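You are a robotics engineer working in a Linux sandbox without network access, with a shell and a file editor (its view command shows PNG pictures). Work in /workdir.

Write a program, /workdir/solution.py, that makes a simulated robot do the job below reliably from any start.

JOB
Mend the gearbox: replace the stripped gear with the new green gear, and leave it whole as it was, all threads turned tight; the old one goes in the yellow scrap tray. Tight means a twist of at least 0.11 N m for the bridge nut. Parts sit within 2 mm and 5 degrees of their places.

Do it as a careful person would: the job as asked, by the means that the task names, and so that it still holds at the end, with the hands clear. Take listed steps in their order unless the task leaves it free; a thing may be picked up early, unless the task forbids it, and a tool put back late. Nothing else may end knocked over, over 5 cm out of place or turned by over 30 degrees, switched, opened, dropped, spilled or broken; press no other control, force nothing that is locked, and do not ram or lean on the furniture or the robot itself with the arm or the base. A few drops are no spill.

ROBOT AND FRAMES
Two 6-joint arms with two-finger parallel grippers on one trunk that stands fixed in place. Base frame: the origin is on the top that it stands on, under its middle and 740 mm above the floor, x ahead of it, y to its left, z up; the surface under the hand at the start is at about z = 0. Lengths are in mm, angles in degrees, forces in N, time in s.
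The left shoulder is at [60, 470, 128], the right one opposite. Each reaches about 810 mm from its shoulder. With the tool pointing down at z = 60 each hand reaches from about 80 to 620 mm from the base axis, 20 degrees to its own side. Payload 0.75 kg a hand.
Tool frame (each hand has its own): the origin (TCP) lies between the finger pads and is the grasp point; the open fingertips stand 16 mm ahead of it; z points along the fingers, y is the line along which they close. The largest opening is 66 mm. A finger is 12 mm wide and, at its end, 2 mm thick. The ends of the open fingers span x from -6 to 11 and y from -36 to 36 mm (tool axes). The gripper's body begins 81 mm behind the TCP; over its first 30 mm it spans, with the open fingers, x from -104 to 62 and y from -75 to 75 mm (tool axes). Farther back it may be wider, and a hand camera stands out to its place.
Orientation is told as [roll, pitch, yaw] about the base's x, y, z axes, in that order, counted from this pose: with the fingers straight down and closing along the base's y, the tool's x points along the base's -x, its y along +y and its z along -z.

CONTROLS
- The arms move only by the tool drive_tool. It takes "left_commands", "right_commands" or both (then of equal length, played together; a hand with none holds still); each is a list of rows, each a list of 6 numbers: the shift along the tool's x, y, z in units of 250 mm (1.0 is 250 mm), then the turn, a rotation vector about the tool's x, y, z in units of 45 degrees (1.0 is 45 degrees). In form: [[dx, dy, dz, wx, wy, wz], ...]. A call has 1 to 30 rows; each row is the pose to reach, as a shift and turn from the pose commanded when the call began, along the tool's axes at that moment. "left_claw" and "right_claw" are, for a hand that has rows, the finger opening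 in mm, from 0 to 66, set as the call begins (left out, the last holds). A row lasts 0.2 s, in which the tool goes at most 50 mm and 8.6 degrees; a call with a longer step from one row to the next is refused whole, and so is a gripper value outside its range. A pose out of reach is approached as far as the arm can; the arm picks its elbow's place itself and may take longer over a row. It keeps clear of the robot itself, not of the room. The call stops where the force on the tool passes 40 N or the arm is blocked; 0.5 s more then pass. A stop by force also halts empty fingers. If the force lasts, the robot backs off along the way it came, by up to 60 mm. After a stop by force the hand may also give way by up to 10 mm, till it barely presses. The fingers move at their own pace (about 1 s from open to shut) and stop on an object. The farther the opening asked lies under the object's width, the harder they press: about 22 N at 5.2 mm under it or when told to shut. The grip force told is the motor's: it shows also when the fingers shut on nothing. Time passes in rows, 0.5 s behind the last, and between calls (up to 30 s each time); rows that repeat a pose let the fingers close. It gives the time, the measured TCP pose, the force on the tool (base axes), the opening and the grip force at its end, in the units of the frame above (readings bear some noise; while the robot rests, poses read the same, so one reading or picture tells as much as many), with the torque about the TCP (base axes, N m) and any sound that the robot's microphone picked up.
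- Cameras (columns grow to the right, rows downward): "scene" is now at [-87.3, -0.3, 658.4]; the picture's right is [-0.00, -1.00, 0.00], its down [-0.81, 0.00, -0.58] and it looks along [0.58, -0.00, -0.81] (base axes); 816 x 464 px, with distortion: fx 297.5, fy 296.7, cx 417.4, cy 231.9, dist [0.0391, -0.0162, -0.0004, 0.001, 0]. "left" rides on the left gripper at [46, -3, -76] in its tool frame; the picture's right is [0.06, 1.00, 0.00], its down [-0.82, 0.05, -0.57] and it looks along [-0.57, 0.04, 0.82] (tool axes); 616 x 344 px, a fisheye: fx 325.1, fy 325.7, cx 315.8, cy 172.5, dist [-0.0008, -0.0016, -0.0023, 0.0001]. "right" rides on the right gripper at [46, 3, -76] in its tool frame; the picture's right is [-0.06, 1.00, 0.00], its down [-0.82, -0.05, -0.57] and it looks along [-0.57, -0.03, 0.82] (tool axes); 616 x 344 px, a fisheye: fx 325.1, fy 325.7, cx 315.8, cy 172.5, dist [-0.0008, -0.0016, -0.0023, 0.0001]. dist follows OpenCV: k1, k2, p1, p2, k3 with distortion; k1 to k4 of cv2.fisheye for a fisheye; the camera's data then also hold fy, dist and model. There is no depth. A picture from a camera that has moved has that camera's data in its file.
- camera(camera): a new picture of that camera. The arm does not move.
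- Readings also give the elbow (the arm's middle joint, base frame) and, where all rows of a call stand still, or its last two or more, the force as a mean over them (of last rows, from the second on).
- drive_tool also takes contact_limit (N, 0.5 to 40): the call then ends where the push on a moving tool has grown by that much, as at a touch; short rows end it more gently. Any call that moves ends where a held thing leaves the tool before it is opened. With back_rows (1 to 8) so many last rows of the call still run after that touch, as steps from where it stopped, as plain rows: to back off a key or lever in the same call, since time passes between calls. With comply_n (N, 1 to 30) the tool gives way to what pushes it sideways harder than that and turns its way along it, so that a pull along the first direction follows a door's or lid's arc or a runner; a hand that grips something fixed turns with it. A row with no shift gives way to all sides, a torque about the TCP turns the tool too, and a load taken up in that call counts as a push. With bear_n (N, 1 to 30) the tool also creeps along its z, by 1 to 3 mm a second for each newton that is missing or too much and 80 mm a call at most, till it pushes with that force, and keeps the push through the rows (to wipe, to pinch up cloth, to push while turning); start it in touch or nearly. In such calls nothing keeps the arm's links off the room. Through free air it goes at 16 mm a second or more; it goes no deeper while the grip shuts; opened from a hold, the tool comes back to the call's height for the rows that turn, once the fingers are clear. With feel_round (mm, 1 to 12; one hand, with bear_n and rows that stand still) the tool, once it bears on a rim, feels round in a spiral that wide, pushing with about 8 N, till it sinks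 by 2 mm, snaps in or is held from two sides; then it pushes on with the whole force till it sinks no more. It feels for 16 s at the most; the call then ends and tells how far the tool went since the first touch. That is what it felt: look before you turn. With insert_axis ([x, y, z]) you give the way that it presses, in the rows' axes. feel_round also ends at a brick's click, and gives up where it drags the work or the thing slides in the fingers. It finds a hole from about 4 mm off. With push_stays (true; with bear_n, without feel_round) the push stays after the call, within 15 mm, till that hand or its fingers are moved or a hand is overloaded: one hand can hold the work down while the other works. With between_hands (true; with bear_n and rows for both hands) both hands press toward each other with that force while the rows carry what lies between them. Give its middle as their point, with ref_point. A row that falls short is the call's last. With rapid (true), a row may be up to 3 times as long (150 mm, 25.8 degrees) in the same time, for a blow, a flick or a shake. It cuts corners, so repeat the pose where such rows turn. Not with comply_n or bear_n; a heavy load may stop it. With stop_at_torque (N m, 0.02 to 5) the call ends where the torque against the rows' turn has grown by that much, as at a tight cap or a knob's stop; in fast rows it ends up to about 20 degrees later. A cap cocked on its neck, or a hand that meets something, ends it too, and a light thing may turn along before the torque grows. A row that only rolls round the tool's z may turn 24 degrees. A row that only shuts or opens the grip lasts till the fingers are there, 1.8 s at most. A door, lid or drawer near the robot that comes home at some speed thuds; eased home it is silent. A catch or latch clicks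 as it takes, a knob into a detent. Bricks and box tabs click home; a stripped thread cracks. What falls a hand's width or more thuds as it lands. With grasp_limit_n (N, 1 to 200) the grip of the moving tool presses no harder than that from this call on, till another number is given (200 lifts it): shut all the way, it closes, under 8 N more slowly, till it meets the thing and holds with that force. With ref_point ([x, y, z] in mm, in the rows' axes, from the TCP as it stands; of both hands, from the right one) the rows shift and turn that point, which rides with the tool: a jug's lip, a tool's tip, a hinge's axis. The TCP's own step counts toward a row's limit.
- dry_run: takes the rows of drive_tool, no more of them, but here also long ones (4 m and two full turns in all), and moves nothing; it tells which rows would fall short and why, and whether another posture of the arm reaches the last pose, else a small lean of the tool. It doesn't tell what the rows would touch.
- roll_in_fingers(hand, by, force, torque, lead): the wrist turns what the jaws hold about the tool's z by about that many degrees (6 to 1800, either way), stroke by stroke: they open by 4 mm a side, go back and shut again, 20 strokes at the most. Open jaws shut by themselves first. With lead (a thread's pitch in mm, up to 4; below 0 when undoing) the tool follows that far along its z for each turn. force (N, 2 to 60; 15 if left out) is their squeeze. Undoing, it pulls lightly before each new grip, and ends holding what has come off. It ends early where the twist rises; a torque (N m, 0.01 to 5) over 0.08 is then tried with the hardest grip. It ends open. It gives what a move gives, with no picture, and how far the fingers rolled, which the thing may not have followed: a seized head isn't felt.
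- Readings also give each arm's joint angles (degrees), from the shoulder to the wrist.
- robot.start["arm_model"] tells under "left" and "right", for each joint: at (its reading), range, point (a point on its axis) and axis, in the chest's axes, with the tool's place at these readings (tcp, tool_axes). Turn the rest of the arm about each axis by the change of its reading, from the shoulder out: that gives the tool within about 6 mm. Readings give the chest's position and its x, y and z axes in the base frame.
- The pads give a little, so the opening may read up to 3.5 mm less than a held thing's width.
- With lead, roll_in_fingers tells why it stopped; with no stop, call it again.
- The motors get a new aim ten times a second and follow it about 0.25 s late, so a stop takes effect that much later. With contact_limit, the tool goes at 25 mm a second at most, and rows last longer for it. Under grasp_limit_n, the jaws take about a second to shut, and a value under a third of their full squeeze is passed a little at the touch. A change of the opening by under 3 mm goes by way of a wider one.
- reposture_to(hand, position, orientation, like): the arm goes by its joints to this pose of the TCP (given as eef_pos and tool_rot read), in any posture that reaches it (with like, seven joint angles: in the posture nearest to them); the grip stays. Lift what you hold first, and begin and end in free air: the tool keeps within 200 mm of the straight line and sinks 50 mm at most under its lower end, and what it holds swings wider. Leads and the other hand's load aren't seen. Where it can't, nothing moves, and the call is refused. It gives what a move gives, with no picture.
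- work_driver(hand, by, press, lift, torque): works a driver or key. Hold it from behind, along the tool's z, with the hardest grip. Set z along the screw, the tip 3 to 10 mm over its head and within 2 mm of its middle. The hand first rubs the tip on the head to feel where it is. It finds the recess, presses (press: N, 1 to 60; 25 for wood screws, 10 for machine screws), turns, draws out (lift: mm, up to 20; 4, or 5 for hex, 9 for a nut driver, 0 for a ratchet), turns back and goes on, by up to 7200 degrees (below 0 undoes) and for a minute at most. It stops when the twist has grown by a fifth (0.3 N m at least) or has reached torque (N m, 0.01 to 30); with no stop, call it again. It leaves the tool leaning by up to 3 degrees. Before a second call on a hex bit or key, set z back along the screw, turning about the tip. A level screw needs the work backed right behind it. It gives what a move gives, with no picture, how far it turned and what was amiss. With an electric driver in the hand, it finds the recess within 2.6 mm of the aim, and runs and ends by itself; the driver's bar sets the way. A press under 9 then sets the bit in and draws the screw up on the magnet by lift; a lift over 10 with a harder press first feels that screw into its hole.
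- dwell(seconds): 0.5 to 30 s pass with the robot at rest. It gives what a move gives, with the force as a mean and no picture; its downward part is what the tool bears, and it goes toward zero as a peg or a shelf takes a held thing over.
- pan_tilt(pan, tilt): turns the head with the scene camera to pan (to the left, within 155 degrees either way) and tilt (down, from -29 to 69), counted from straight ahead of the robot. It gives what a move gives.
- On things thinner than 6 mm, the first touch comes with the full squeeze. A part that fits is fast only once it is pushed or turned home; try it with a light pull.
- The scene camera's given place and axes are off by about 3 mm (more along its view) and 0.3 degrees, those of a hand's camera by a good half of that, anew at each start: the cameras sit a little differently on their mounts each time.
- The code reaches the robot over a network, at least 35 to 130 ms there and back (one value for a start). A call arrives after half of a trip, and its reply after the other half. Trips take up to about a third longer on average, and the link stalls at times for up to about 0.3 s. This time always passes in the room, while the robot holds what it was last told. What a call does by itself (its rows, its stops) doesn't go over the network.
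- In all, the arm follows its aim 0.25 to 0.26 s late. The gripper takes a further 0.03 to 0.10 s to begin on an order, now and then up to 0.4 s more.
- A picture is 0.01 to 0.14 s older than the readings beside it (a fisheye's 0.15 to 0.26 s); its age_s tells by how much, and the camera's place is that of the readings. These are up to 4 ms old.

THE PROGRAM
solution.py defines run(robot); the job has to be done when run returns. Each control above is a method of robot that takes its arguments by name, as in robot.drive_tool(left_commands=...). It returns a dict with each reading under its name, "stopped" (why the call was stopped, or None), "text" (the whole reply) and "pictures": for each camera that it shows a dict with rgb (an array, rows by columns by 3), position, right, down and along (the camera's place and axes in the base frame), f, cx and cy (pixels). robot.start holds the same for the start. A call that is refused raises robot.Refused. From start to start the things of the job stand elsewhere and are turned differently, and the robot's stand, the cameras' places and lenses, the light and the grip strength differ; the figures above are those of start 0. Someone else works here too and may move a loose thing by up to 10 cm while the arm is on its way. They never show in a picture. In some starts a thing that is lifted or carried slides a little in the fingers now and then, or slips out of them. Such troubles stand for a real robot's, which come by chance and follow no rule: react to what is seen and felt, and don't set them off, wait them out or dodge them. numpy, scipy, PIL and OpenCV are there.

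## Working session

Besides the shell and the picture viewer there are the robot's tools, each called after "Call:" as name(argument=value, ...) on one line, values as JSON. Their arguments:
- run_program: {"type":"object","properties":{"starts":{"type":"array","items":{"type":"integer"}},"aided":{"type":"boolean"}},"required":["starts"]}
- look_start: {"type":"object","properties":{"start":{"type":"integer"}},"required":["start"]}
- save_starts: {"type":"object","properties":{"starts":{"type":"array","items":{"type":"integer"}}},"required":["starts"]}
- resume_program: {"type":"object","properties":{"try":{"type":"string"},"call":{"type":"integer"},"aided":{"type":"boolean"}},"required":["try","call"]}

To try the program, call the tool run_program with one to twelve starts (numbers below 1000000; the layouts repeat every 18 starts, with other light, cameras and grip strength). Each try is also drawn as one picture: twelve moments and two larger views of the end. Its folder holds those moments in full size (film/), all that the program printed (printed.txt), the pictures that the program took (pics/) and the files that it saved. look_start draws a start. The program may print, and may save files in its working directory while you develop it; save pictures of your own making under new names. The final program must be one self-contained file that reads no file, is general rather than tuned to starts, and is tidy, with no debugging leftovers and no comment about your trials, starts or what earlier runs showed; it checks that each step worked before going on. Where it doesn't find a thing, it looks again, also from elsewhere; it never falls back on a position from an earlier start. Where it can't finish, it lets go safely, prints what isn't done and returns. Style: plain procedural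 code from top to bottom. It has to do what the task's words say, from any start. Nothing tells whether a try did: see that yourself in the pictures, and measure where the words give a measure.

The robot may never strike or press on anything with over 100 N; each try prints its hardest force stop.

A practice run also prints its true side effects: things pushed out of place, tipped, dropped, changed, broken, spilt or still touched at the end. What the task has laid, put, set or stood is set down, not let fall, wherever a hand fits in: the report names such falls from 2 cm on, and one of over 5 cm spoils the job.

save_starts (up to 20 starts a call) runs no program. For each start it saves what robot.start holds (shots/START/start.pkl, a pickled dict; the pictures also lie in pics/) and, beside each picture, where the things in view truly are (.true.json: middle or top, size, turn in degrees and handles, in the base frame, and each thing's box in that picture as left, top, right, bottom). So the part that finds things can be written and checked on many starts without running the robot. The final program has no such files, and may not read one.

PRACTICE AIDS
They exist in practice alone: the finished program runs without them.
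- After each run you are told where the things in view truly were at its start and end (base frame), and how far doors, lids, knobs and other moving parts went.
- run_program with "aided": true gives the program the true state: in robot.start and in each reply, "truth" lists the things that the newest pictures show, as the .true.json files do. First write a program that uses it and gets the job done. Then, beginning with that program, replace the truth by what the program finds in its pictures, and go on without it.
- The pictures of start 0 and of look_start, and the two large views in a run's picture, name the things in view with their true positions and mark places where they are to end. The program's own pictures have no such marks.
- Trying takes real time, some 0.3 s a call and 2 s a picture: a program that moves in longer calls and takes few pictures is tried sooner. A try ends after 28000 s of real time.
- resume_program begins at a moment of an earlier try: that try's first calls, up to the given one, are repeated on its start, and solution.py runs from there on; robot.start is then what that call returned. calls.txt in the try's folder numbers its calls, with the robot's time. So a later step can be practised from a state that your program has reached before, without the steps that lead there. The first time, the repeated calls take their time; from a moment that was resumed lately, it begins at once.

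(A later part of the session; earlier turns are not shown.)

```bash
cd /workdir; cat src/f_job.py
```

```text
# ---------------------------------------------------------------- picking up and setting down

def grasp_for(hand, name, M, way):
    """Of the poses that are the same to a part lying at M, the one that the hand grasps best; None if there is none."""
    points, around, ranked = hand_points(way.opening), things(hand, name), []
    for angle in PARTS[name].spins:
        G = spun(M, angle) @ way.grasp
        room = clearance(np.array([apply(raised(G, z), points) for z in (0, 12, 25, 50)]), around)
        level = abs(G[2, 1]) < .55 or S.arm[hand].held == name
        q, reached = posture(hand, raised(G, 45)) if room > 3 and level else (None, False)
        if reached:
            awry = norm(gap(facing(hand), spun(M, angle))[3:])
            ranked.append((awry / 12 + abs(q[5] - angles(hand)[5]) / 40 - min(room, 12), angle))
    return spun(M, min(ranked)[1]) if ranked else None


def free_spot(hand, wish, taker):
    """The place on the board nearest to the wish where the held part is out of the way and the taker can grasp it."""
    name, way = S.arm[hand].held, S.arm[hand].way
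    part, around = PARTS[name], things(hand, name) + S.blocked
    places = [(x, y) for x in (-108, -88, 88, 108, 128) for y in range(-260, 261, 20)]
    for room, takers in ((22, [taker]), (10, [taker]), (10, [])):
        for place in sorted(places, key=lambda p: np.hypot(p[0] - wish[0], p[1] - wish[1])):
            P = pose((*place, BOARD_TOP))
            points = apply(P @ way.lying, underside(part.shape))
            footprint = points * [1, 1, 0] + [0, 0, BOARD_TOP + 10]
            if clearance(np.vstack([points, footprint]), around) > room:
                M = grasp_for(hand, name, P @ way.lying, way)
                if M is not None and all(grasp_for(h, name, P @ part.lying, part) is not None for h in takers):
                    return M
    raise Setback('there is no room for the ' + name)


def take(hand, name, way):
    """Shut the fingers on a part."""
    a = S.arm[hand]
    fingers(hand, 0)
    if not way.width - 5 < width(hand) < way.width + 4:
        fingers(hand, min(66, way.width + 10))
        raise Setback('the fingers did not get hold of the ' + name)
    a.held, a.way, a.grip, a.square = name, way, inv(tool(hand)) @ S.at.pop(name), way is PARTS[name]
    S.fitted.discard(name)


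def let_go(hand, opening):
    a = S.arm[hand]
    S.at[a.held], a.held = carried(hand), None
    fingers(hand, opening)


def pick(hand, name, way):
    """Pick up a part that lies on the board."""
    for _ in range(4):
        if name in S.lost:
            search(hand, name)
        M = grasp_for(hand, name, S.at[name], way)
        if M is None:
            raise Setback('the %s hand cannot get at the %s' % (hand, name))
        S.at[name] = M
        travel(hand, raised(M @ way.grasp, 45), way.opening)
        if not spot(hand, photograph(hand), name):
            S.lost.add(name)
        elif norm(gap(M, S.at[name]) * [1, 1, 1, 0, 0, 1]) < 15:
            settle(hand, raised(S.at[name] @ way.grasp, 22), 1.5)
            if locate(hand, photograph(hand), name, [S.at[name]], 15):
                break
    else:
        raise Setback('the %s does not show clearly' % name)
    settle(hand, raised(S.at[name] @ way.grasp, 15), 1)
    move(hand, S.at[name] @ way.grasp, 6)
    if not locate(hand, photograph(hand), name, [S.at[name]], 8):
        raise Setback('the %s is not between the fingers' % name)
    settle(hand, S.at[name] @ way.grasp, 1.2, 3)
    take(hand, name, way)
    move(hand, raised(tool(hand), 25), 8)
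    inspect(hand, photograph(hand))


def back_out(hand, z, why):
    """Lift the held part to a height and give up this grip on it, since it may no longer sit square in the fingers."""
    a = S.arm[hand]
    a.square = False
    move(hand, raised(tool(hand), z - carried(hand)[2, 3]), 3, touch=True)
    raise Setback('the %s %s' % (a.held, why))


def set_down(hand, M):
    """Set the held part down at a pose; gives a picture of it there."""
    name, way = S.arm[hand].held, S.arm[hand].way
    travel(hand, raised(carrying(hand, M), 30))
    inspect(hand, photograph(hand))
    settle(hand, raised(carrying(hand, M), 12), 1.5)
    move(hand, raised(carrying(hand, M), -2), 3, 2, touch=True)
    if carried(hand)[2, 3] > M[2, 3] + 10:
        back_out(hand, M[2, 3] + 30, 'meets something where it is to lie')
    let_go(hand, min(way.opening, width(hand) + 13))
    move(hand, tool(hand) @ pose((0, 0, -35)), 12)
    c = photograph(hand)
    if not spot(hand, c, name):
        S.lost.add(name)
    return c


def park(hand, wish, taker):
    """Set the held part down on the board. A place where that fails is not tried again."""
    M = free_spot(hand, wish, taker)
    S.blocked.append((PARTS[S.arm[hand].held].shape, M))
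    set_down(hand, M)
    S.blocked.pop()


def bring_near(name, hand='right'):
    """Where a hand cannot grasp a part as it has to, move the part, by any grasp of either hand, to where it can."""
    part = PARTS[name]
    for _ in range(4):
        for h, a in S.arm.items():
            if a.held and not (h == hand and a.square):
                park(h, (-88, -S.box[1, 3]), hand)
        if name in S.lost:
            search(hand, name)
        if S.arm[hand].held or grasp_for(hand, name, S.at[name], part) is not None:
            if not S.arm[OTHER[hand]].steadying:
                rest(OTHER[hand])
            return
        rest(OTHER[hand])
        able = [(h, way) for way in [part] + part.spare for h in (hand, OTHER[hand])
                if grasp_for(h, name, S.at[name], way) is not None]
        if not able:
            S.lost.add(name)
            break
        h, way = able[0]
        rest(OTHER[h])
        pick(h, name, way)
    raise Setback('the %s cannot be brought to where the %s hand gets at it' % (name, hand))


# ---------------------------------------------------------------- work on the gearbox

PITCH, STROKE = .8, 300
THREAD_TOP = 90  # the height of a nut that is just on its thread
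SWING = 115  # the tool's height at which open fingers clear the bridge's ribs
NUT_OPENING = 26.5
TIGHT = .22  # N m as read, which includes the wrist's friction
# Offsets for the left hand to try a part at over a pin. They favour the shoulder's side: a sinking hand drifts outward.
SPIRAL = np.array([(r * np.sin(2.4 * i - 2.8) - .3, r * np.cos(2.4 * i - 2.8) + .6)
                   for i, r in enumerate([0, *np.linspace(1.5, 3.2, 12)])])


def over_seat(name, z, x=0, y=0, yaw=0):
    part = PARTS[name]
    return pose((x, part.seat[1] + y, z), turn([0, 0, yaw])) @ facing(part.hand)


def fit(name, z):
    S.at[name] = over_seat(name, z)
    S.fitted.add(name)


def leave(hand, z, opening):
    """Leave the held part on the gearbox."""
    name = S.arm[hand].held
    let_go(hand, opening)
    fit(name, z)


def steady(hand):
    """Press the frame down at this hand's end, with the open fingertips on its plate."""
    a = S.arm[hand]
    if a.steadying and S.now[hand + '_ft_force'][2] > 4:
        return
    get_bearings(hand)
    leaning = facing(hand) @ pose((0, -92, 0), turn([50, 0, 0]) @ pointing(0, 0, 90))
    travel(hand, pose((0, 25 * SIDE[hand], 135)) @ leaning, 42)
    watch(hand)
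    settle(hand, raised(leaning, 115), 2)
    settle(hand, raised(leaning, 84), 2)
    watch(hand)
    settle(hand, raised(leaning, 80), 1.2)
    move(hand, pose((-4, 0, 61)) @ leaning, 3, touch=True)  # a sinking hand drifts outward
    a.steadying = True
    if not 65 < tool(hand)[2, 3] < 78:
        travel(hand, raised(leaning, 135))
        raise Setback('the %s hand did not come to rest on the frame' % hand)


def approach(hand, goal, opening=None):
    """Go to a pose over the gearbox and look. The other hand steadies the frame as soon as it has room to."""
    if tool(hand)[1, 3] * SIDE[hand] > -25:
        steady(OTHER[hand])
    get_bearings(hand)
    travel(hand, goal, opening)
    steady(OTHER[hand])
    watch(hand)


def come_over(hand, G, opening):
    """Bring the open fingers round a part of the gearbox."""
    approach(hand, raised(G, 28), opening)
    settle(hand, raised(G, 16), 1.5)
    watch(hand)
    settle(hand, raised(G, 14), 1)
    move(hand, G, 6)
    settle(hand, G, .9)


def come_over_nut(hand, name):
    come_over(hand, over_seat(name, SWING - PARTS[name].grasp[2, 3]) @ PARTS[name].grasp, NUT_OPENING)


def centre(hand, name, z, near):
    """Stand the tool upright over a nut, turned as it is."""
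    R = tool(hand)[:3, :3]
    settle(hand, pose((*PARTS[name].seat[:2], z), turn(np.degrees(np.cross(R[:, 2], [0, 0, -1]))) @ R), near)


def stroke(hand, name, way, pace=20, **more):
    """Swing the open fingers back, take the nut and turn it: way 1 undoes it. Tells whether the twist stopped it."""
    part, z = PARTS[name], S.at[name][2, 3]
    centre(hand, name, SWING, 1.6)
    spin(hand, -way * STROKE / 2 - SIDE[hand] * angles(hand)[5])
    centre(hand, name, SWING, 1.5)
    centre(hand, name, z + part.grasp[2, 3], 1.1)
    fingers(hand, 0)
    if abs(width(hand) - part.width) > 4:
        if width(hand) < part.width / 2:
            lose(name, S.at[name])
        fingers(hand, NUT_OPENING)
        raise Setback('the fingers did not get hold of the ' + name)
    start = angles(hand)[5]
    stopped = spin(hand, way * STROKE, way * PITCH * STROKE / 360, pace, **more)
    z += way * PITCH * abs(angles(hand)[5] - start) / 360
    fit(name, np.clip(z, part.seat[2], THREAD_TOP))
    return stopped


def unscrew(hand, name):
    come_over_nut(hand, name)
    for strokes in (int((THREAD_TOP + .7 - S.at[name][2, 3]) / PITCH * 360 / STROKE) + 1, 2, 2):
        for _ in range(strokes):
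            if width(hand) < NUT_OPENING - 3:
                fingers(hand, NUT_OPENING)
            stroke(hand, name, 1)
        G = tool(hand)
        take(hand, name, PARTS[name])
        move(hand, raised(G, 7), 2, 2, touch=True)
        sight(hand, photograph(hand))
        if carried(hand)[2, 3] > THREAD_TOP + 3:
            move(hand, raised(tool(hand), 12), 5)
            return
        move(hand, G, 2, touch=True)
        leave(hand, THREAD_TOP, NUT_OPENING)
    raise Setback('the %s does not come off' % name)


def take_on_seat(hand, name):
    come_over(hand, over_seat(name, S.at[name][2, 3]) @ PARTS[name].grasp, PARTS[name].opening)
    take(hand, name, PARTS[name])


def look_on_seat(hand, name):
    """See whether a part that has gone missing over its seat has come to lie on it."""
    part, old = PARTS[name], S.at[name]
    travel(hand, over_seat(name, part.seat[2] + 35) @ part.grasp, 66)
    c = photograph(hand)
    for z in part.seat[2] + np.array([0, 6, 12]):
        if locate(hand, c, name, [over_seat(name, z)], 10) and norm(S.at[name][:2, 3] - part.seat[:2]) < 5:
            return fit(name, THREAD_TOP if 'nut' in name else max(S.at[name][2, 3], part.seat[2] + 1))
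        lose(name, old)


def fetch(hand, name):
    """Get a part into a hand, from the gearbox or the board."""
    part = PARTS[name]
    if name in S.lost and hand == part.hand and norm(S.at[name][:2, 3] - part.seat[:2]) < 15:
        look_on_seat(hand, name)
    if name in S.fitted:
        if 'nut' in name:
            return unscrew(hand, name)
        take_on_seat(hand, name)
        move(hand, raised(tool(hand), (132 if name == 'bridge' else 98) - carried(hand)[2, 3]), 3)
        return watch(hand)
    bring_near(name, hand)
    if not S.arm[hand].held:
        pick(hand, name, part)


def take_off(name):
    """Take a part off the gearbox and set it down on the board."""
    hand = PARTS[name].hand
    fetch(hand, name)
    wish = {'bridge': (88, -40), 'old gear': (-88, -S.box[1, 3])}.get(name, (-88, 140 * SIDE[hand]))
    park(hand, wish, 'left' if name == 'old gear' else hand)


def lower(hand, z, *offset):
    """Lower the held part toward a height over its seat, pressing lightly at most; tells the height that it gets to."""
    while True:
        before = carried(hand)[2, 3]
        move(hand, carrying(hand, over_seat(S.arm[hand].held, max(z, before - 12), *offset)), 2, 2, touch=True)
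        if z >= before - 12 or carried(hand)[2, 3] > before - 6:
            return carried(hand)[2, 3]


def line_up(hand, z, *offset):
    M = over_seat(S.arm[hand].held, z, *offset)
    settle(hand, carrying(hand, M), 1.2)
    watch(hand)
    settle(hand, carrying(hand, M))


def feel_in(hand, expected, depth):
    """Try the held part at one offset after another, till it sinks below the height at which a pin's top blocks it."""
    name, top = S.arm[hand].held, expected
    for i, offset in enumerate(SPIRAL * [1, SIDE[hand]]):
        above = carrying(hand, over_seat(name, top + 3.5, *offset))
        if i:
            move(hand, above, 3, touch=True)
            settle(hand, above, .8, 2)
        z = lower(hand, top - depth, *offset)
        if z < top - .35 * depth or z < top - 1 and lower(hand, z - depth, *offset) < top - .35 * depth:
            return offset
        top = np.clip(z - 1.5, top, expected + 3)
    back_out(hand, top + 8, 'does not go on')


def bring_over(name, height):
    hand = PARTS[name].hand
    fetch(hand, name)
    approach(hand, carrying(hand, over_seat(name, height)))
    if (PARTS[name].grasp @ S.arm[hand].grip)[2, 2] < np.cos(np.radians(10)):
        back_out(hand, height, 'has tipped in the fingers')


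def fit_gear(name):
    part, hand = PARTS[name], PARTS[name].hand
    bring_over(name, 103)
    line_up(hand, PIN_TOP + 5)
    feel_in(hand, PIN_TOP - .5, 9)
    for yaw in (0, 4, -4, 8, -8, 0):
        if lower(hand, PLATE_TOP - 4, 0, 0, yaw) < PLATE_TOP + 3:
            leave(hand, PLATE_TOP, part.opening)
            move(hand, raised(tool(hand), 45), 10)
            return watch(hand)
    back_out(hand, 98, 'does not mesh')


def twist_pulley(hand, high, angle):
    """Turn the white gear by its pulley and press it down, so that its teeth find their gaps."""
    come_over(hand, grasp((0, WHITE_Y, PULLEY_SEAT + high + 10), 0), 44)
    fingers(hand, 0)
    spin(hand, angle, pace=2)
    move(hand, raised(tool(hand), -high - 3), 2, touch=True)
    fingers(hand, 44)


def rock(hand):
    """Nudge the bridge to either side with loose fingers, so that an end that rests on its stud drops on."""
    G = over_seat('bridge', PILLAR_TOP + 4) @ PARTS['bridge'].grasp
    for x in (0, -5, 5, -5, 0):
        move(hand, pose((x, 0, 0)) @ G, 1.5, touch=True)


def guide_white_gear(hand):
    """Lower the hanging white gear on to its pin, without pressing: where it misses, its pulley is seen to ride up."""
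    for offset in SPIRAL * [1, SIDE[hand]]:
        line_up(hand, 123, *offset)
        settle(hand, carrying(hand, over_seat('bridge', 113.5, *offset)), .8, 3)
        if rise(hand, photograph(hand), HANGING['bridge'][3:5], PLATE, carried(hand)) < 3:
            if lower(hand, 101.5, *offset) < 107:
                return
            break
        move(hand, raised(tool(hand), 10), 2)  # straight up, since a pull to the side may prise the pulley off
    back_out(hand, 128, 'does not go on')


def fit_bridge(name):
    """Put the bridge on. Where it stays high, the white gear stands on the new one, or else an end on its stud."""
    part, hand = PARTS[name], PARTS[name].hand
    bring_over(name, 134)
    guide_white_gear(hand)
    line_up(hand, STUD_TOP + 4)
    lower(hand, PILLAR_TOP - 6, *feel_in(hand, STUD_TOP, 9))
    for twist in (6, -12, 18, -12, 6):
        leave(hand, PILLAR_TOP + 1, 31)
        if end_rise() > 5:
            rock(hand)
        travel(hand, over_seat(name, 108) @ part.grasp, 66)
        c, seat = photograph(hand), over_seat(name, PILLAR_TOP)
        pulley, right_end = rise(hand, c, SHAFT[:2], PLATE, seat), rise(hand, c, PLATE, SHAFT, seat)
        if max(pulley, right_end, end_rise() - 2) < 3.5:
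            return fit(name, PILLAR_TOP)
        if pulley > 3.5 and right_end < 11:
            twist_pulley(hand, pulley, twist)
        take_on_seat(hand, name)
        lower(hand, PILLAR_TOP - 6)
    back_out(hand, 132, 'does not come down on its pillars')


def screw_on(name):
    part, hand = PARTS[name], PARTS[name].hand
    if name in S.fitted:
        come_over_nut(hand, name)
    else:
        bring_over(name, 107)
        line_up(hand, STUD_TOP + 5)
        feel_in(hand, STUD_TOP + .3, 6)
        highest = max(lower(hand, THREAD_TOP - 4) + 2, THREAD_TOP + 3)
        watch(hand)  # the nut may only have slid up in the fingers
        if carried(hand)[2, 3] > highest or norm(carried(hand)[:2, 3] - part.seat[:2]) > 2.9:
            back_out(hand, STUD_TOP + 8, 'is beside its stud')
        leave(hand, THREAD_TOP, NUT_OPENING)
        centre(hand, name, SWING + 5, 1.6)
        watch(hand)
    for _ in range(12):
        near_seat = S.at[name][2, 3] < part.seat[2] + 1.2
        if not stroke(hand, name, -1, 10.5 if near_seat else 20, stop_at_torque=.15):
            fingers(hand, NUT_OPENING)
            continue
        twists = []
        while len(twists) < 8 and max(twists, default=0) < .3:
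            spin(hand, -2.5, pace=2)
            twists.append(S.now[hand + '_moment'][2])
        drive(hand, [S.arm[hand].aim] * 3, NUT_OPENING)
        if np.mean(sorted(twists)[-3:]) > TIGHT and S.at[name][2, 3] < part.seat[2] + 2:
            return move(hand, raised(tool(hand), 22), 10)
        steady(OTHER[hand])
    raise Setback('the %s does not get tight' % name)


def scrap(name):
    """Set the old gear down in the tray."""
    hand = 'left'
    rest('right')
    for thing in sorted(S.lost & {name, 'tray'}):
        search(hand, thing)
    if name in S.at and np.abs(apply(inv(S.at['tray']), S.at[name][:3, 3])[:2]).max() < 32:
        return
    fetch(hand, name)
    for _ in range(3):
        x, y = S.at['tray'][:2, 3]
        travel(hand, carrying(hand, pose((x, y - 45, 85)) @ facing(hand)))
        if not spot(hand, photograph(hand), 'tray'):
            search(hand, 'tray')
        if norm(S.at['tray'][:2, 3] - [x, y]) < 15:
            break
    M = pose((*S.at['tray'][:2, 3], BOARD_TOP + 4)) @ facing(hand)
    if not on_yellow(hand, set_down(hand, M), M):
        S.lost.add('tray')
        raise Setback('the %s does not show in the tray' % name)


# ---------------------------------------------------------------- the job

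def begin(robot):
    S.robot, S.now, S.arm = robot, {}, {hand: SimpleNamespace() for hand in SIDE}
    S.box, S.scene_eye, S.at, S.fitted, S.lost, S.blocked = np.eye(4), None, {}, set(), set(), []
    for name in ('old gear', 'bridge', 'left nut', 'right nut'):
        fit(name, PARTS[name].seat[2])
    hear(robot.start)
    for hand in SIDE:
        meet_arm(hand)


def find_things():
    """Find the gearbox with the head's camera, if need be with the arms aside and the head turned; then the rest."""
    if S.scene_eye is None and not survey(S.robot.start['pictures']['scene']):
        for hand in SIDE:
            move(hand, pose((250, 330 * SIDE[hand], 250), pointing(0, 0, 0)))
        for pan, tilt in ((0, 54), (0, 42), (20, 54), (-20, 54)):
            hear(S.robot.pan_tilt(pan=pan, tilt=tilt))
            if survey(S.robot.camera(camera='scene')['pictures']['scene']):
                break
        else:
            raise Setback('the gearbox is nowhere to be seen')
    rest('left')
    if 'tray' in S.lost:
        search('left', 'tray')
    bring_near('new gear')


def clear_away():
    """Set down whatever the hands still hold and take them out of the way, the steadying one last."""
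    for hand in sorted(SIDE, key=lambda h: S.arm[h].steadying):
        for _ in range(3):
            try:
                if S.arm[hand].held:
                    park(hand, (-88, 60 * SIDE[hand]), hand)
                rest(hand)
                break
            except Setback as why:
                print('Setback:', why)


def succeeds(step, *args):
    for _ in range(7):
        try:
            step(*args)
            return True
        except Setback as why:
            print('Setback:', why)
    return False


STEPS = [('find the things', find_things),
         ('take the left nut off', take_off, 'left nut'),
         ('take the right nut off', take_off, 'right nut'),
         ('take the bridge off', take_off, 'bridge'),
         ('take the old gear off', take_off, 'old gear'),
         ('put the new gear on', fit_gear, 'new gear'),
         ('put the bridge back', fit_bridge, 'bridge'),
         ('screw the right nut tight', screw_on, 'right nut'),
         ('screw the left nut tight', screw_on, 'left nut'),
         ('put the old gear in the tray', scrap, 'old gear')]


def run(robot):
    begin(robot)
    for i, (_, *step) in enumerate(STEPS):
        if not succeeds(*step):
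            print('Not done:', ', '.join(words for words, *_ in STEPS[i:]))
            break
    clear_away()
```

```bash
cd /workdir; cat src/d_arm.py src/e_look.py
```

```text
# ---------------------------------------------------------------- the arms

USED = [0, 1, 3, 4, 5, 6]  # the joints that move
PLAY = np.array([.28, .62, .3, .1, .05, .22])  # how far friction holds each joint behind its aim
ROW = np.array([250, 250, 250, 45, 45, 45])


def hear(reply):
    S.now.update(reply)
    for hand, a in S.arm.items():
        a.read = pose(S.now[hand + '_eef_pos'], pointing(*S.now[hand + '_tool_rot']))
    return reply


def meet_arm(hand):
    """An arm's joints and camera. Its error takes a read pose to the true one, its sag to the commanded one."""
    a, model, c = S.arm[hand], S.now['arm_model'][hand], S.now['pictures'][hand]
    chest = pose(S.now['chest position'], from_axes(S.now['chest axes']))
    axes = np.array(model['axis'])[USED] @ chest[:3, :3].T
    a.axes, a.points = axes / norm(axes, axis=1, keepdims=True), apply(chest, np.array(model['point'])[USED])
    a.zero, a.end = np.array(model['at'])[USED], chest @ pose(model['tcp'], from_axes(model['tool_axes']))
    a.low, a.high = np.array(model['range'])[USED].T
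    a.low[2], a.low[5], a.high[5] = 38, -np.inf, np.inf  # the elbow stays bent; the wrist's roll is checked afterwards
    a.aim, a.sag, a.error, a.gain = a.read, np.zeros(6), np.zeros(6), 1.
    a.held, a.way, a.grip, a.steadying, a.sightings = None, None, None, False, []
    develop(c)
    a.told_mount = inv(a.read) @ camera_pose(c)
    a.mount = fit_mount(c, a.told_mount, width(hand))


def angles(hand):
    return np.array(S.now[hand + '_joint angles'])[USED]


def width(hand):
    return S.now[hand + '_grip_width']


def tool(hand):
    """The tool's true pose in the gearbox's frame."""
    return inv(S.box) @ shifted(S.arm[hand].read, S.arm[hand].error)


def as_read(hand, M):
    return shifted(S.box @ M, -S.arm[hand].error)


def doubts(a, read):
    """For each sighting of the gearbox, by how many mm the arm's error at a read pose may differ from that one's."""
    ways = [(gap(seen, read), norm(read[:3, 2] - seen[:3, 2])) for seen, _ in a.sightings]
    return np.array([norm(way[:3]) / 70 + abs(way[5]) / 150 + 5 * tilt + (1.2 if way is ways[-1][0] else 2.1)
                     for way, tilt in ways])


def carried(hand):
    return tool(hand) @ S.arm[hand].grip


def carrying(hand, M):
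    return M @ inv(S.arm[hand].grip)


def forward(a, q):
    """The pose that would be read at these joint angles, and its change with each of them."""
    M, axes, points = np.eye(4), [], []
    for axis, point, angle in zip(a.axes, a.points, q - a.zero):
        axes.append(M[:3, :3] @ axis)
        points.append(apply(M, point))
        R = turn(axis * angle)
        M = M @ pose(point - R @ point, R)
    M = M @ a.end
    return M, np.vstack([np.radians(np.cross(axes, M[:3, 3] - np.array(points))).T, np.array(axes).T])


def joints(a, goal, q):
    """The joint angles that come nearest to a pose, found from q on."""
    weight = np.array([1, 1, 1, 2, 2, 2.])
    for _ in range(40):
        M, J = forward(a, q)
        J, e = J * weight[:, None], gap(M, goal) * weight
        step = np.linalg.solve(J.T @ J + .01 * np.eye(6), J.T @ e)
        J = J * ~((q <= a.low) & (step < 0) | (q >= a.high) & (step > 0))
        step = np.linalg.solve(J.T @ J + .01 * np.eye(6), J.T @ e)
        q = np.clip(q + step / max(1, np.abs(step).max() / 25), a.low, a.high)
        if np.abs(step).max() < .003:
            break
    return q


def posture(hand, M):
    """The joint angles for a pose in the gearbox's frame, and whether they reach it."""
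    a, goal, q = S.arm[hand], as_read(hand, M), S.arm[hand].zero.copy()
    x = a.end[:3, 0]
    q[5] += SIDE[hand] * np.degrees(np.arctan2(cross(x, goal[:3, 0]), x[:2] @ goal[:2, 0]))
    q = joints(a, goal, q)
    q[5] = (q[5] + 180) % 360 - 180
    return q, norm(gap(forward(a, q)[0], goal)) < 1 and abs(q[5]) < 169


def lose(name, M):
    S.at[name] = pose((*M[:2, 3], BOARD_TOP)) @ PARTS[name].lying
    S.fitted.discard(name)
    S.lost.add(name)


def play(hand, rows, aim, claw=None, **more):
    """Play rows that end at aim, and notice a stop or the loss of what the hand holds."""
    a = S.arm[hand]
    more[hand + '_commands'] = (np.array(rows) / ROW).tolist()
    if claw is not None:
        more[hand + '_claw'] = float(claw)
    try:
        stopped = hear(S.robot.drive_tool(**more))['stopped']
    except S.robot.Refused as why:
        raise Setback('a move of the %s hand was refused: %s' % (hand, why))
    a.aim = aim
    if stopped:  # this sets both arms at ease where they are
        for arm in S.arm.values():
            arm.aim = shifted(arm.read, arm.sag)
    if stopped and a.held and 'stop_at_torque' not in more:
        hear(S.robot.dwell(seconds=1))
    if a.held and width(hand) < a.way.width * .6:
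        name, a.held = a.held, None
        lose(name, carried(hand))
        play(hand, np.zeros((3, 6)), a.aim, a.way.opening)
        raise Setback('the %s slipped out of the fingers' % name)
    return stopped


def drive(hand, poses, claw=None):
    start = inv(S.arm[hand].aim)
    stopped = play(hand, [gap(np.eye(4), start @ M) for M in poses], poses[-1], claw)
    if stopped:
        raise Setback('the %s hand was stopped: %s' % (hand, stopped))


def move(hand, goal, pace=25, hold=1, touch=False):
    """Go straight to a pose, leading each joint by its play. Unless it touches something, learn the sag from it."""
    a, goal, q = S.arm[hand], as_read(hand, goal), angles(hand)
    M, way = a.read, gap(a.read, goal)
    pull = gap(M, a.aim) - a.sag
    n = min(29 - hold, int(max(norm(way[:3]) / pace, norm((way - pull)[:3]) / 25, norm(way[3:]) / 6)) + 1)
    model, J = forward(a, q)
    lag = np.clip(np.linalg.lstsq(J, pull, rcond=1e-3)[0], -PLAY, PLAY)
    pull, poses = pull - J @ lag, []
    for t in np.arange(1, n + 1) / n:
        before, q = q, q + np.linalg.lstsq(J, gap(forward(a, q)[0], shifted(model, way * t)), rcond=1e-3)[0]
        J, lag = forward(a, q)[1], np.clip(lag + (q - before) * PLAY / .06, -PLAY, PLAY)
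        poses.append(shifted(shifted(M, way * t), a.sag + J @ lag + pull * (1 - t)))
    drive(hand, poses + poses[-1:] * hold)
    if not touch:
        a.sag += .35 * gap(a.read, goal).clip(-4, 4)


def settle(hand, goal, near=.6, tries=4):
    """Move again until the tool is near a pose. Where something keeps it off, that is not taken for sag."""
    sag = S.arm[hand].sag.copy()
    for _ in range(tries):
        if norm(gap(tool(hand), goal) / [1, 1, 2, 1.2, 1.2, 1.2]) > near:
            move(hand, goal)
    for _ in range(4):
        if norm(gap(tool(hand), goal)[:3]) > 4 and S.now[hand + '_ft_force'][2] < 4:
            move(hand, goal)
    if norm(gap(tool(hand), goal)[:3]) > 5:
        S.arm[hand].sag = sag
        raise Setback('something is in the way of the %s hand' % hand)


def fingers(hand, opening):
    """Open or shut the fingers, with the arm at ease where it is."""
    a = S.arm[hand]
    drive(hand, [shifted(a.read, a.sag)] * 2, opening)
    for _ in range(3):
        if abs(width(hand) - opening) > 2 and (opening or S.now[hand + '_finger_force'] < 10):
            drive(hand, [a.aim] * 2)


def spin(hand, angle, rise=0., pace=22, **more):
    """Roll the downward tool, anticlockwise as seen from above."""
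    n = int(abs(angle) / pace) + 1
    rows = np.outer(np.arange(1, n + 1) / n, [0, 0, -rise, 0, 0, -angle])
    return play(hand, rows, S.arm[hand].aim @ pose(rows[-1, :3], turn(rows[-1, 3:])), **more)


def sweep(a, q0, q1, step):
    """The read poses on the way between two postures, at most step mm and step / 5 degrees apart."""
    poses = [forward(a, q)[0] for q in np.linspace(q0, q1, 13)]
    longest = max(max(norm(d[:3]), 5 * norm(d[3:])) for d in map(gap, poses, poses[1:]))
    return [forward(a, q)[0] for q in np.linspace(q0, q1, int(12 * longest / step) + 2)]


def travel(hand, goal, opening=None):
    """Go up, across and down to a pose, as low as the things on the way allow, or else where there is most room."""
    a = S.arm[hand]
    if a.steadying:  # open wider first, so that no finger catches under the bridge
        fingers(hand, 54)
        move(hand, raised(tool(hand), 25), touch=True)
        a.steadying = False
    if a.sightings:  # expect the error that was seen in like postures
        weights = doubts(a, as_read(hand, goal)) ** -6
        a.error = np.average([error for _, error in a.sightings], 0, weights)
    opening = None if a.held else opening
    start, around, routes = tool(hand), things(hand) + [(BOARD, np.eye(4))], []
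    points = hand_points(max(width(hand), opening or 0))
    if a.held:
        points = np.vstack([points, apply(a.grip, underside(HANGING[a.held]))])
    for height in max(start[2, 3], goal[2, 3]) + np.arange(0, 130, 12):
        q0, q1 = (posture(hand, raised(M, height - M[2, 3]))[0] for M in (start, goal))
        q1[5] = q1[5].clip(-169, 169)
        way = [inv(S.box) @ shifted(M, a.error) for M in sweep(a, q0, q1, 10)]
        room = clearance(np.array([apply(M, points) for M in way]), around)
        routes.append((room + height / 20, height, way[0], q1))
        if room > 12:
            break
    _, height, top, q1 = max(routes)
    if room <= 12 and S.arm[OTHER[hand]].steadying:
        rest(OTHER[hand])
        return travel(hand, goal, opening)
    if height > start[2, 3] + 1:
        move(hand, top, hold=0)
    poses = [shifted(M, a.sag) for M in sweep(a, angles(hand), q1, 33)]
    for i in range(0, len(poses), 24):
        drive(hand, poses[i:i + 24], opening)
    if opening and abs(width(hand) - opening) > 2:
        fingers(hand, opening)
    q, reached = posture(hand, goal)
    move(hand, goal if reached else inv(S.box) @ shifted(forward(a, q)[0], a.error))


def rest(hand):
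    goal = inv(S.box) @ pose((250, 330 * SIDE[hand], 200), pointing(0, 0, 0))
    if norm(gap(tool(hand), goal)) > 30:
        travel(hand, goal)
# ---------------------------------------------------------------- what is where

AROUND = (-220, 184, -420, 420)  # where things may lie, in the gearbox's frame


def gearbox(without=None):
    fitted = [moved(PARTS[name].shape, S.at[name][:3, 3], 'gear' not in name) for name in S.fitted if name != without]
    return sum(fitted, FRAME + FIXTURES)


def things(hand=None, without=None):
    """Shapes and poses of the gearbox, the loose things and the other hand, if it steadies the frame."""
    loose = [(PARTS[name].shape, M) for name, M in S.at.items() if name != without and name not in S.fitted]
    hands = [(STEADYING, facing(OTHER[h])) for h, a in S.arm.items() if a.steadying and h != hand]
    return [(gearbox(without), np.eye(4))] + loose + hands


def facing(hand):
    """The half turn that makes the right hand's way with a thing the left hand's."""
    return pose(R=turn([0, 0, 180 * (hand == 'left')]))


def eye(hand):
    return tool(hand) @ S.arm[hand].mount if hand else S.scene_eye


def in_sight(hand, without=None):
    """The gearbox, the other things, the board and what the hand holds, in the frame of its camera (or the scene's)."""
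    held = S.arm[hand].held if hand else None
    mine = [(HANGING[held], carried(hand))] if held not in (None, without) else []
    return [(shape, inv(eye(hand)) @ M) for shape, M in things(hand, without) + [(BOARD, np.eye(4))] + mine]


def photograph(hand):
    a, c = S.arm[hand], S.robot.camera(camera=hand)['pictures'][hand]
    a.read = camera_pose(c) @ inv(a.told_mount)
    c['hidden'] = finger_mask(c, a.mount, width(hand))
    a.gain = board_gain(c, in_sight(hand), a.gain)
    develop(c, a.gain)
    return c


def sight(hand, c):
    """Correct the arm's readings by where its camera sees the gearbox; tells whether it does."""
    a, (box, *others) = S.arm[hand], in_sight(hand)
    doubt, pivot = min(6, *doubts(a, a.read)) if a.sightings else 12, tool(hand)[:3, 3]
    for doubt in (doubt, doubt + 6):
        slack, fits = np.repeat([doubt, doubt / 3], 3), []
        for yaw in (0, -4, 4) if doubt > 7 else (0,):
            fit = track(c, box[0], [nudged(box[1], np.array([0, 0, 0, 0, 0, yaw]), pivot)], others, slack,
                        int(min(80, 7 * doubt - 8)) if doubt > 2 else 0, pivot)
            fits.append(track(c, box[0], fit[:1], others, slack, 0, pivot) if doubt > 2 and fit[1] < .7 else fit)
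        M, share, count = max(fits, key=lambda f: f[1] * f[2])
        if share > .44 and count > 35:
            a.error = gap(a.read, S.box @ inv(M) @ inv(a.mount))
            a.sightings.append((a.read, a.error))
            return True
    return False


def inspect(hand, c):
    """See how the held part sits in the fingers; it may have slid down in them, or else the bridge may have swung."""
    a = S.arm[hand]
    others, slack, most = in_sight(hand, a.held), (1.5, 1.5, 5, 4, 1, 1 if a.held == 'bridge' else 5), 12
    slides = [(0, 0, 0), (4, 0, 0), (8, 0, 0), (0, 0, 25)]
    swings = [(2, angle, 0) for angle in (14, -14) if a.held == 'bridge']
    for guesses in slides, swings:
        for slid, swung, search in guesses:
            guess = inv(a.mount) @ a.grip @ pose((0, 0, -slid), turn([swung, 0, 0]))
            M, share, count = track(c, HANGING[a.held], [guess], others, slack, search, a.way.grasp[:3, 3])
            if share > .45 and count > most:
                best, most = a.mount @ M, count * 1.1
        if most > 12:
            a.grip = best
            return


def watch(hand):
    """Look at what the hand holds and at the gearbox, unless the bridge, held or half on, would mislead."""
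    a, c = S.arm[hand], photograph(hand)
    if a.held:
        inspect(hand, c)
    if a.held == 'bridge' or 'bridge' in S.fitted and S.at['bridge'][2, 3] > PILLAR_TOP:
        return
    if not sight(hand, c):
        a.sightings.clear()
        raise Setback('the %s hand does not see the gearbox' % hand)


def get_bearings(hand):
    """Where the hand's error is not known, look at the whole gearbox from well above its end."""
    if not S.arm[hand].sightings:
        travel(hand, facing(hand) @ pose((0, -90, 170), pointing(0, 0, 90)), 66)
        watch(hand)


def rise(hand, c, piece, beside, place):
    """How far a piece of the bridge stands above its place, as seen from above; beside it is the rest of the bridge."""
    guesses = [inv(eye(hand)) @ raised(place, z) for z in (0, 4, 8, 13)]
    others = in_sight(hand, 'bridge') + [(beside, guesses[0])]
    M, _, count = max((track(c, piece, [G], others, (.7, .7, 5, .3, .3, .3)) for G in guesses), key=lambda f: f[2])
    if count < 12:
        raise Setback('the bridge does not show clearly')
    return (eye(hand) @ M)[2, 3] - place[2, 3]


def end_rise():
    """How far the bridge's left end stands above its pillar, as seen face on by the hand that steadies the frame."""
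    c, grid = photograph('left'), np.mgrid[-9:10, 102:103, 76:106:.5].transpose(1, 2, 3, 0)[:, 0]
    redness = sample(c['tone'], project(c, apply(inv(eye('left')), grid)))[..., 1].mean(0)
    return grid[0, np.convolve(redness, np.ones(8), 'valid').argmax(), 2] - PILLAR_TOP


def locate(hand, c, name, guesses, search):
    """Fit a thing to the picture near each of the guesses and keep the best fit; tells whether it is there."""
    part, others, most = PARTS[name], in_sight(hand, name), 24
    for G in guesses:
        turned = [inv(eye(hand)) @ spun(G, phase) for phase in part.phases]
        slack = np.sqrt(np.square([[15, 15, 2.5], [1.5, 1.5, 10]]) @ G[:3, :3] ** 2).ravel()
        M, share, count = track(c, part.shape, turned, others, slack, search)
        if share > .45 and count > most:
            S.at[name], most = eye(hand) @ M, count
            S.lost.discard(name)
    return most > 24


def candidates(hand, c, name):
    """Places for a thing on the patches of its colour that no other thing accounts for, the likeliest first."""
    part, z = PARTS[name], BOARD_TOP + PARTS[name].middle
    pieces, found = patches(c, eye(hand), part.colour, z, AROUND), []
    if name == 'bridge' and len(pieces) > 1:  # its gear or pulley may hide its middle
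        pieces.append(np.vstack(sorted(pieces, key=len)[-2:]))
    for points in pieces:
        middle, yaw = box_round(points)
        misfit = abs(np.log(4 * len(points) / part.area))
        if misfit < 1.4 and clearance(np.array([[*middle, BOARD_TOP + 5]]), things(hand, name)) > 0:
            found.append((misfit, pose((*middle, BOARD_TOP), turn([0, 0, yaw]))))
    return [M for _, M in sorted(found, key=lambda f: f[0])[:3]]


def spot(hand, c, name):
    """Find a thing in a hand's picture, where it should be or anywhere else."""
    if name not in S.lost and locate(hand, c, name, [S.at[name]], 35):
        return True
    rests = [PARTS[name].lying] + TOPPLED.get(name, [])
    return locate(hand, c, name, [S.at[name]] + [M @ R for M in candidates(hand, c, name) for R in rests], 25)


def on_yellow(hand, c, M):
    """Whether the tray's yellow shows all round a gear that lies at M, but not on it."""
    shades = []
    for radius, z in ((36, 0), (15, 16)):
        uv = project(c, apply(inv(eye(hand)) @ M, np.insert(ring(radius), 2, z, 1)))
        shades.append(sample(c['tone'], uv[None])[0, in_view(c, uv), 2])
    return all(map(len, shades)) and np.percentile(shades[0], 25) > np.median(shades[1]) + .15


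def survey(c):
    """Find the gearbox, by its red bridge, in a picture of the scene, and the tray and the new gear if they show."""
    develop(c)
    camera, shape, best = camera_pose(c), gearbox() + BOARD, (0, None, 1.)
    reds = patches(c, camera, 'red', PILLAR_TOP + 4, (120, 560, -350, 350))
    for patch in sorted(reds, key=len)[-4:]:
        in_line = [p for p in reds if (np.abs(p.mean(0) - patch.mean(0))[:2] < [25, 150]).all()]
        middle, yaw = box_round(np.vstack(in_line))
        guess = inv(camera) @ pose((*middle, 0), turn([0, 0, yaw]))
        gain = board_gain(c, [(shape, guess)], 1.)
        develop(c, gain)
        M, share, count = track(c, shape, [guess], [], (20, 20, 3, .4, .4, 5), 8)
        if share > .5 and share * count > best[0]:
            best = share * count, M, gain
    score, M, S.scene_gain = best
    if score < 60:
        return False
    S.box, S.scene_eye = pose((*(camera @ M)[:2, 3], 0), turn(rotvec((camera @ M)[:3, :3]) * [0, 0, 1])), inv(M)
    develop(c, S.scene_gain)
    for name in ('tray', 'new gear'):
        found = candidates(None, c, name)
        if found:
            S.at[name] = found[0]
        else:
            lose(name, pose())
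    return True


def scene():
    c = S.robot.camera(camera='scene')['pictures']['scene']
    develop(c, S.scene_gain)
    return c


def viewpoint(hand, x, y):
    """A pose from which the hand's camera looks down on a place from well above it."""
    shoulder = apply(inv(S.box), S.arm[hand].points[0])
    yaw = np.degrees(np.arctan2(y - shoulder[1], x - shoulder[0]))
    R = pointing(0, 0, yaw)
    return pose(np.array([x, y, 165]) + 105 * R[:, 0], R)


def search(hand, name):
    """Look for a thing that is not where it was: from above its old place, from the head, then all over the board."""
    x, y = S.at[name][:2, 3]
    rest(OTHER[hand])
    travel(hand, viewpoint(hand, x, y), 66)
    if spot(hand, photograph(hand), name):
        return
    rest(hand)
    places = [M[:2, 3] for M in candidates(None, scene(), name)]
    grid = [(u, v) for u in (-100, 90) for v in (-240, -80, 80, 240)]
    for u, v in places + sorted(grid, key=lambda p: np.hypot(p[0] - x, p[1] - y)):
        h = hand if posture(hand, viewpoint(hand, u, v))[1] else OTHER[hand]
        rest(OTHER[h])
        travel(h, viewpoint(h, u, v), 66)
        if spot(h, photograph(h), name):
            return rest(OTHER[hand])
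    raise Setback('the %s is nowhere to be seen' % name)
```

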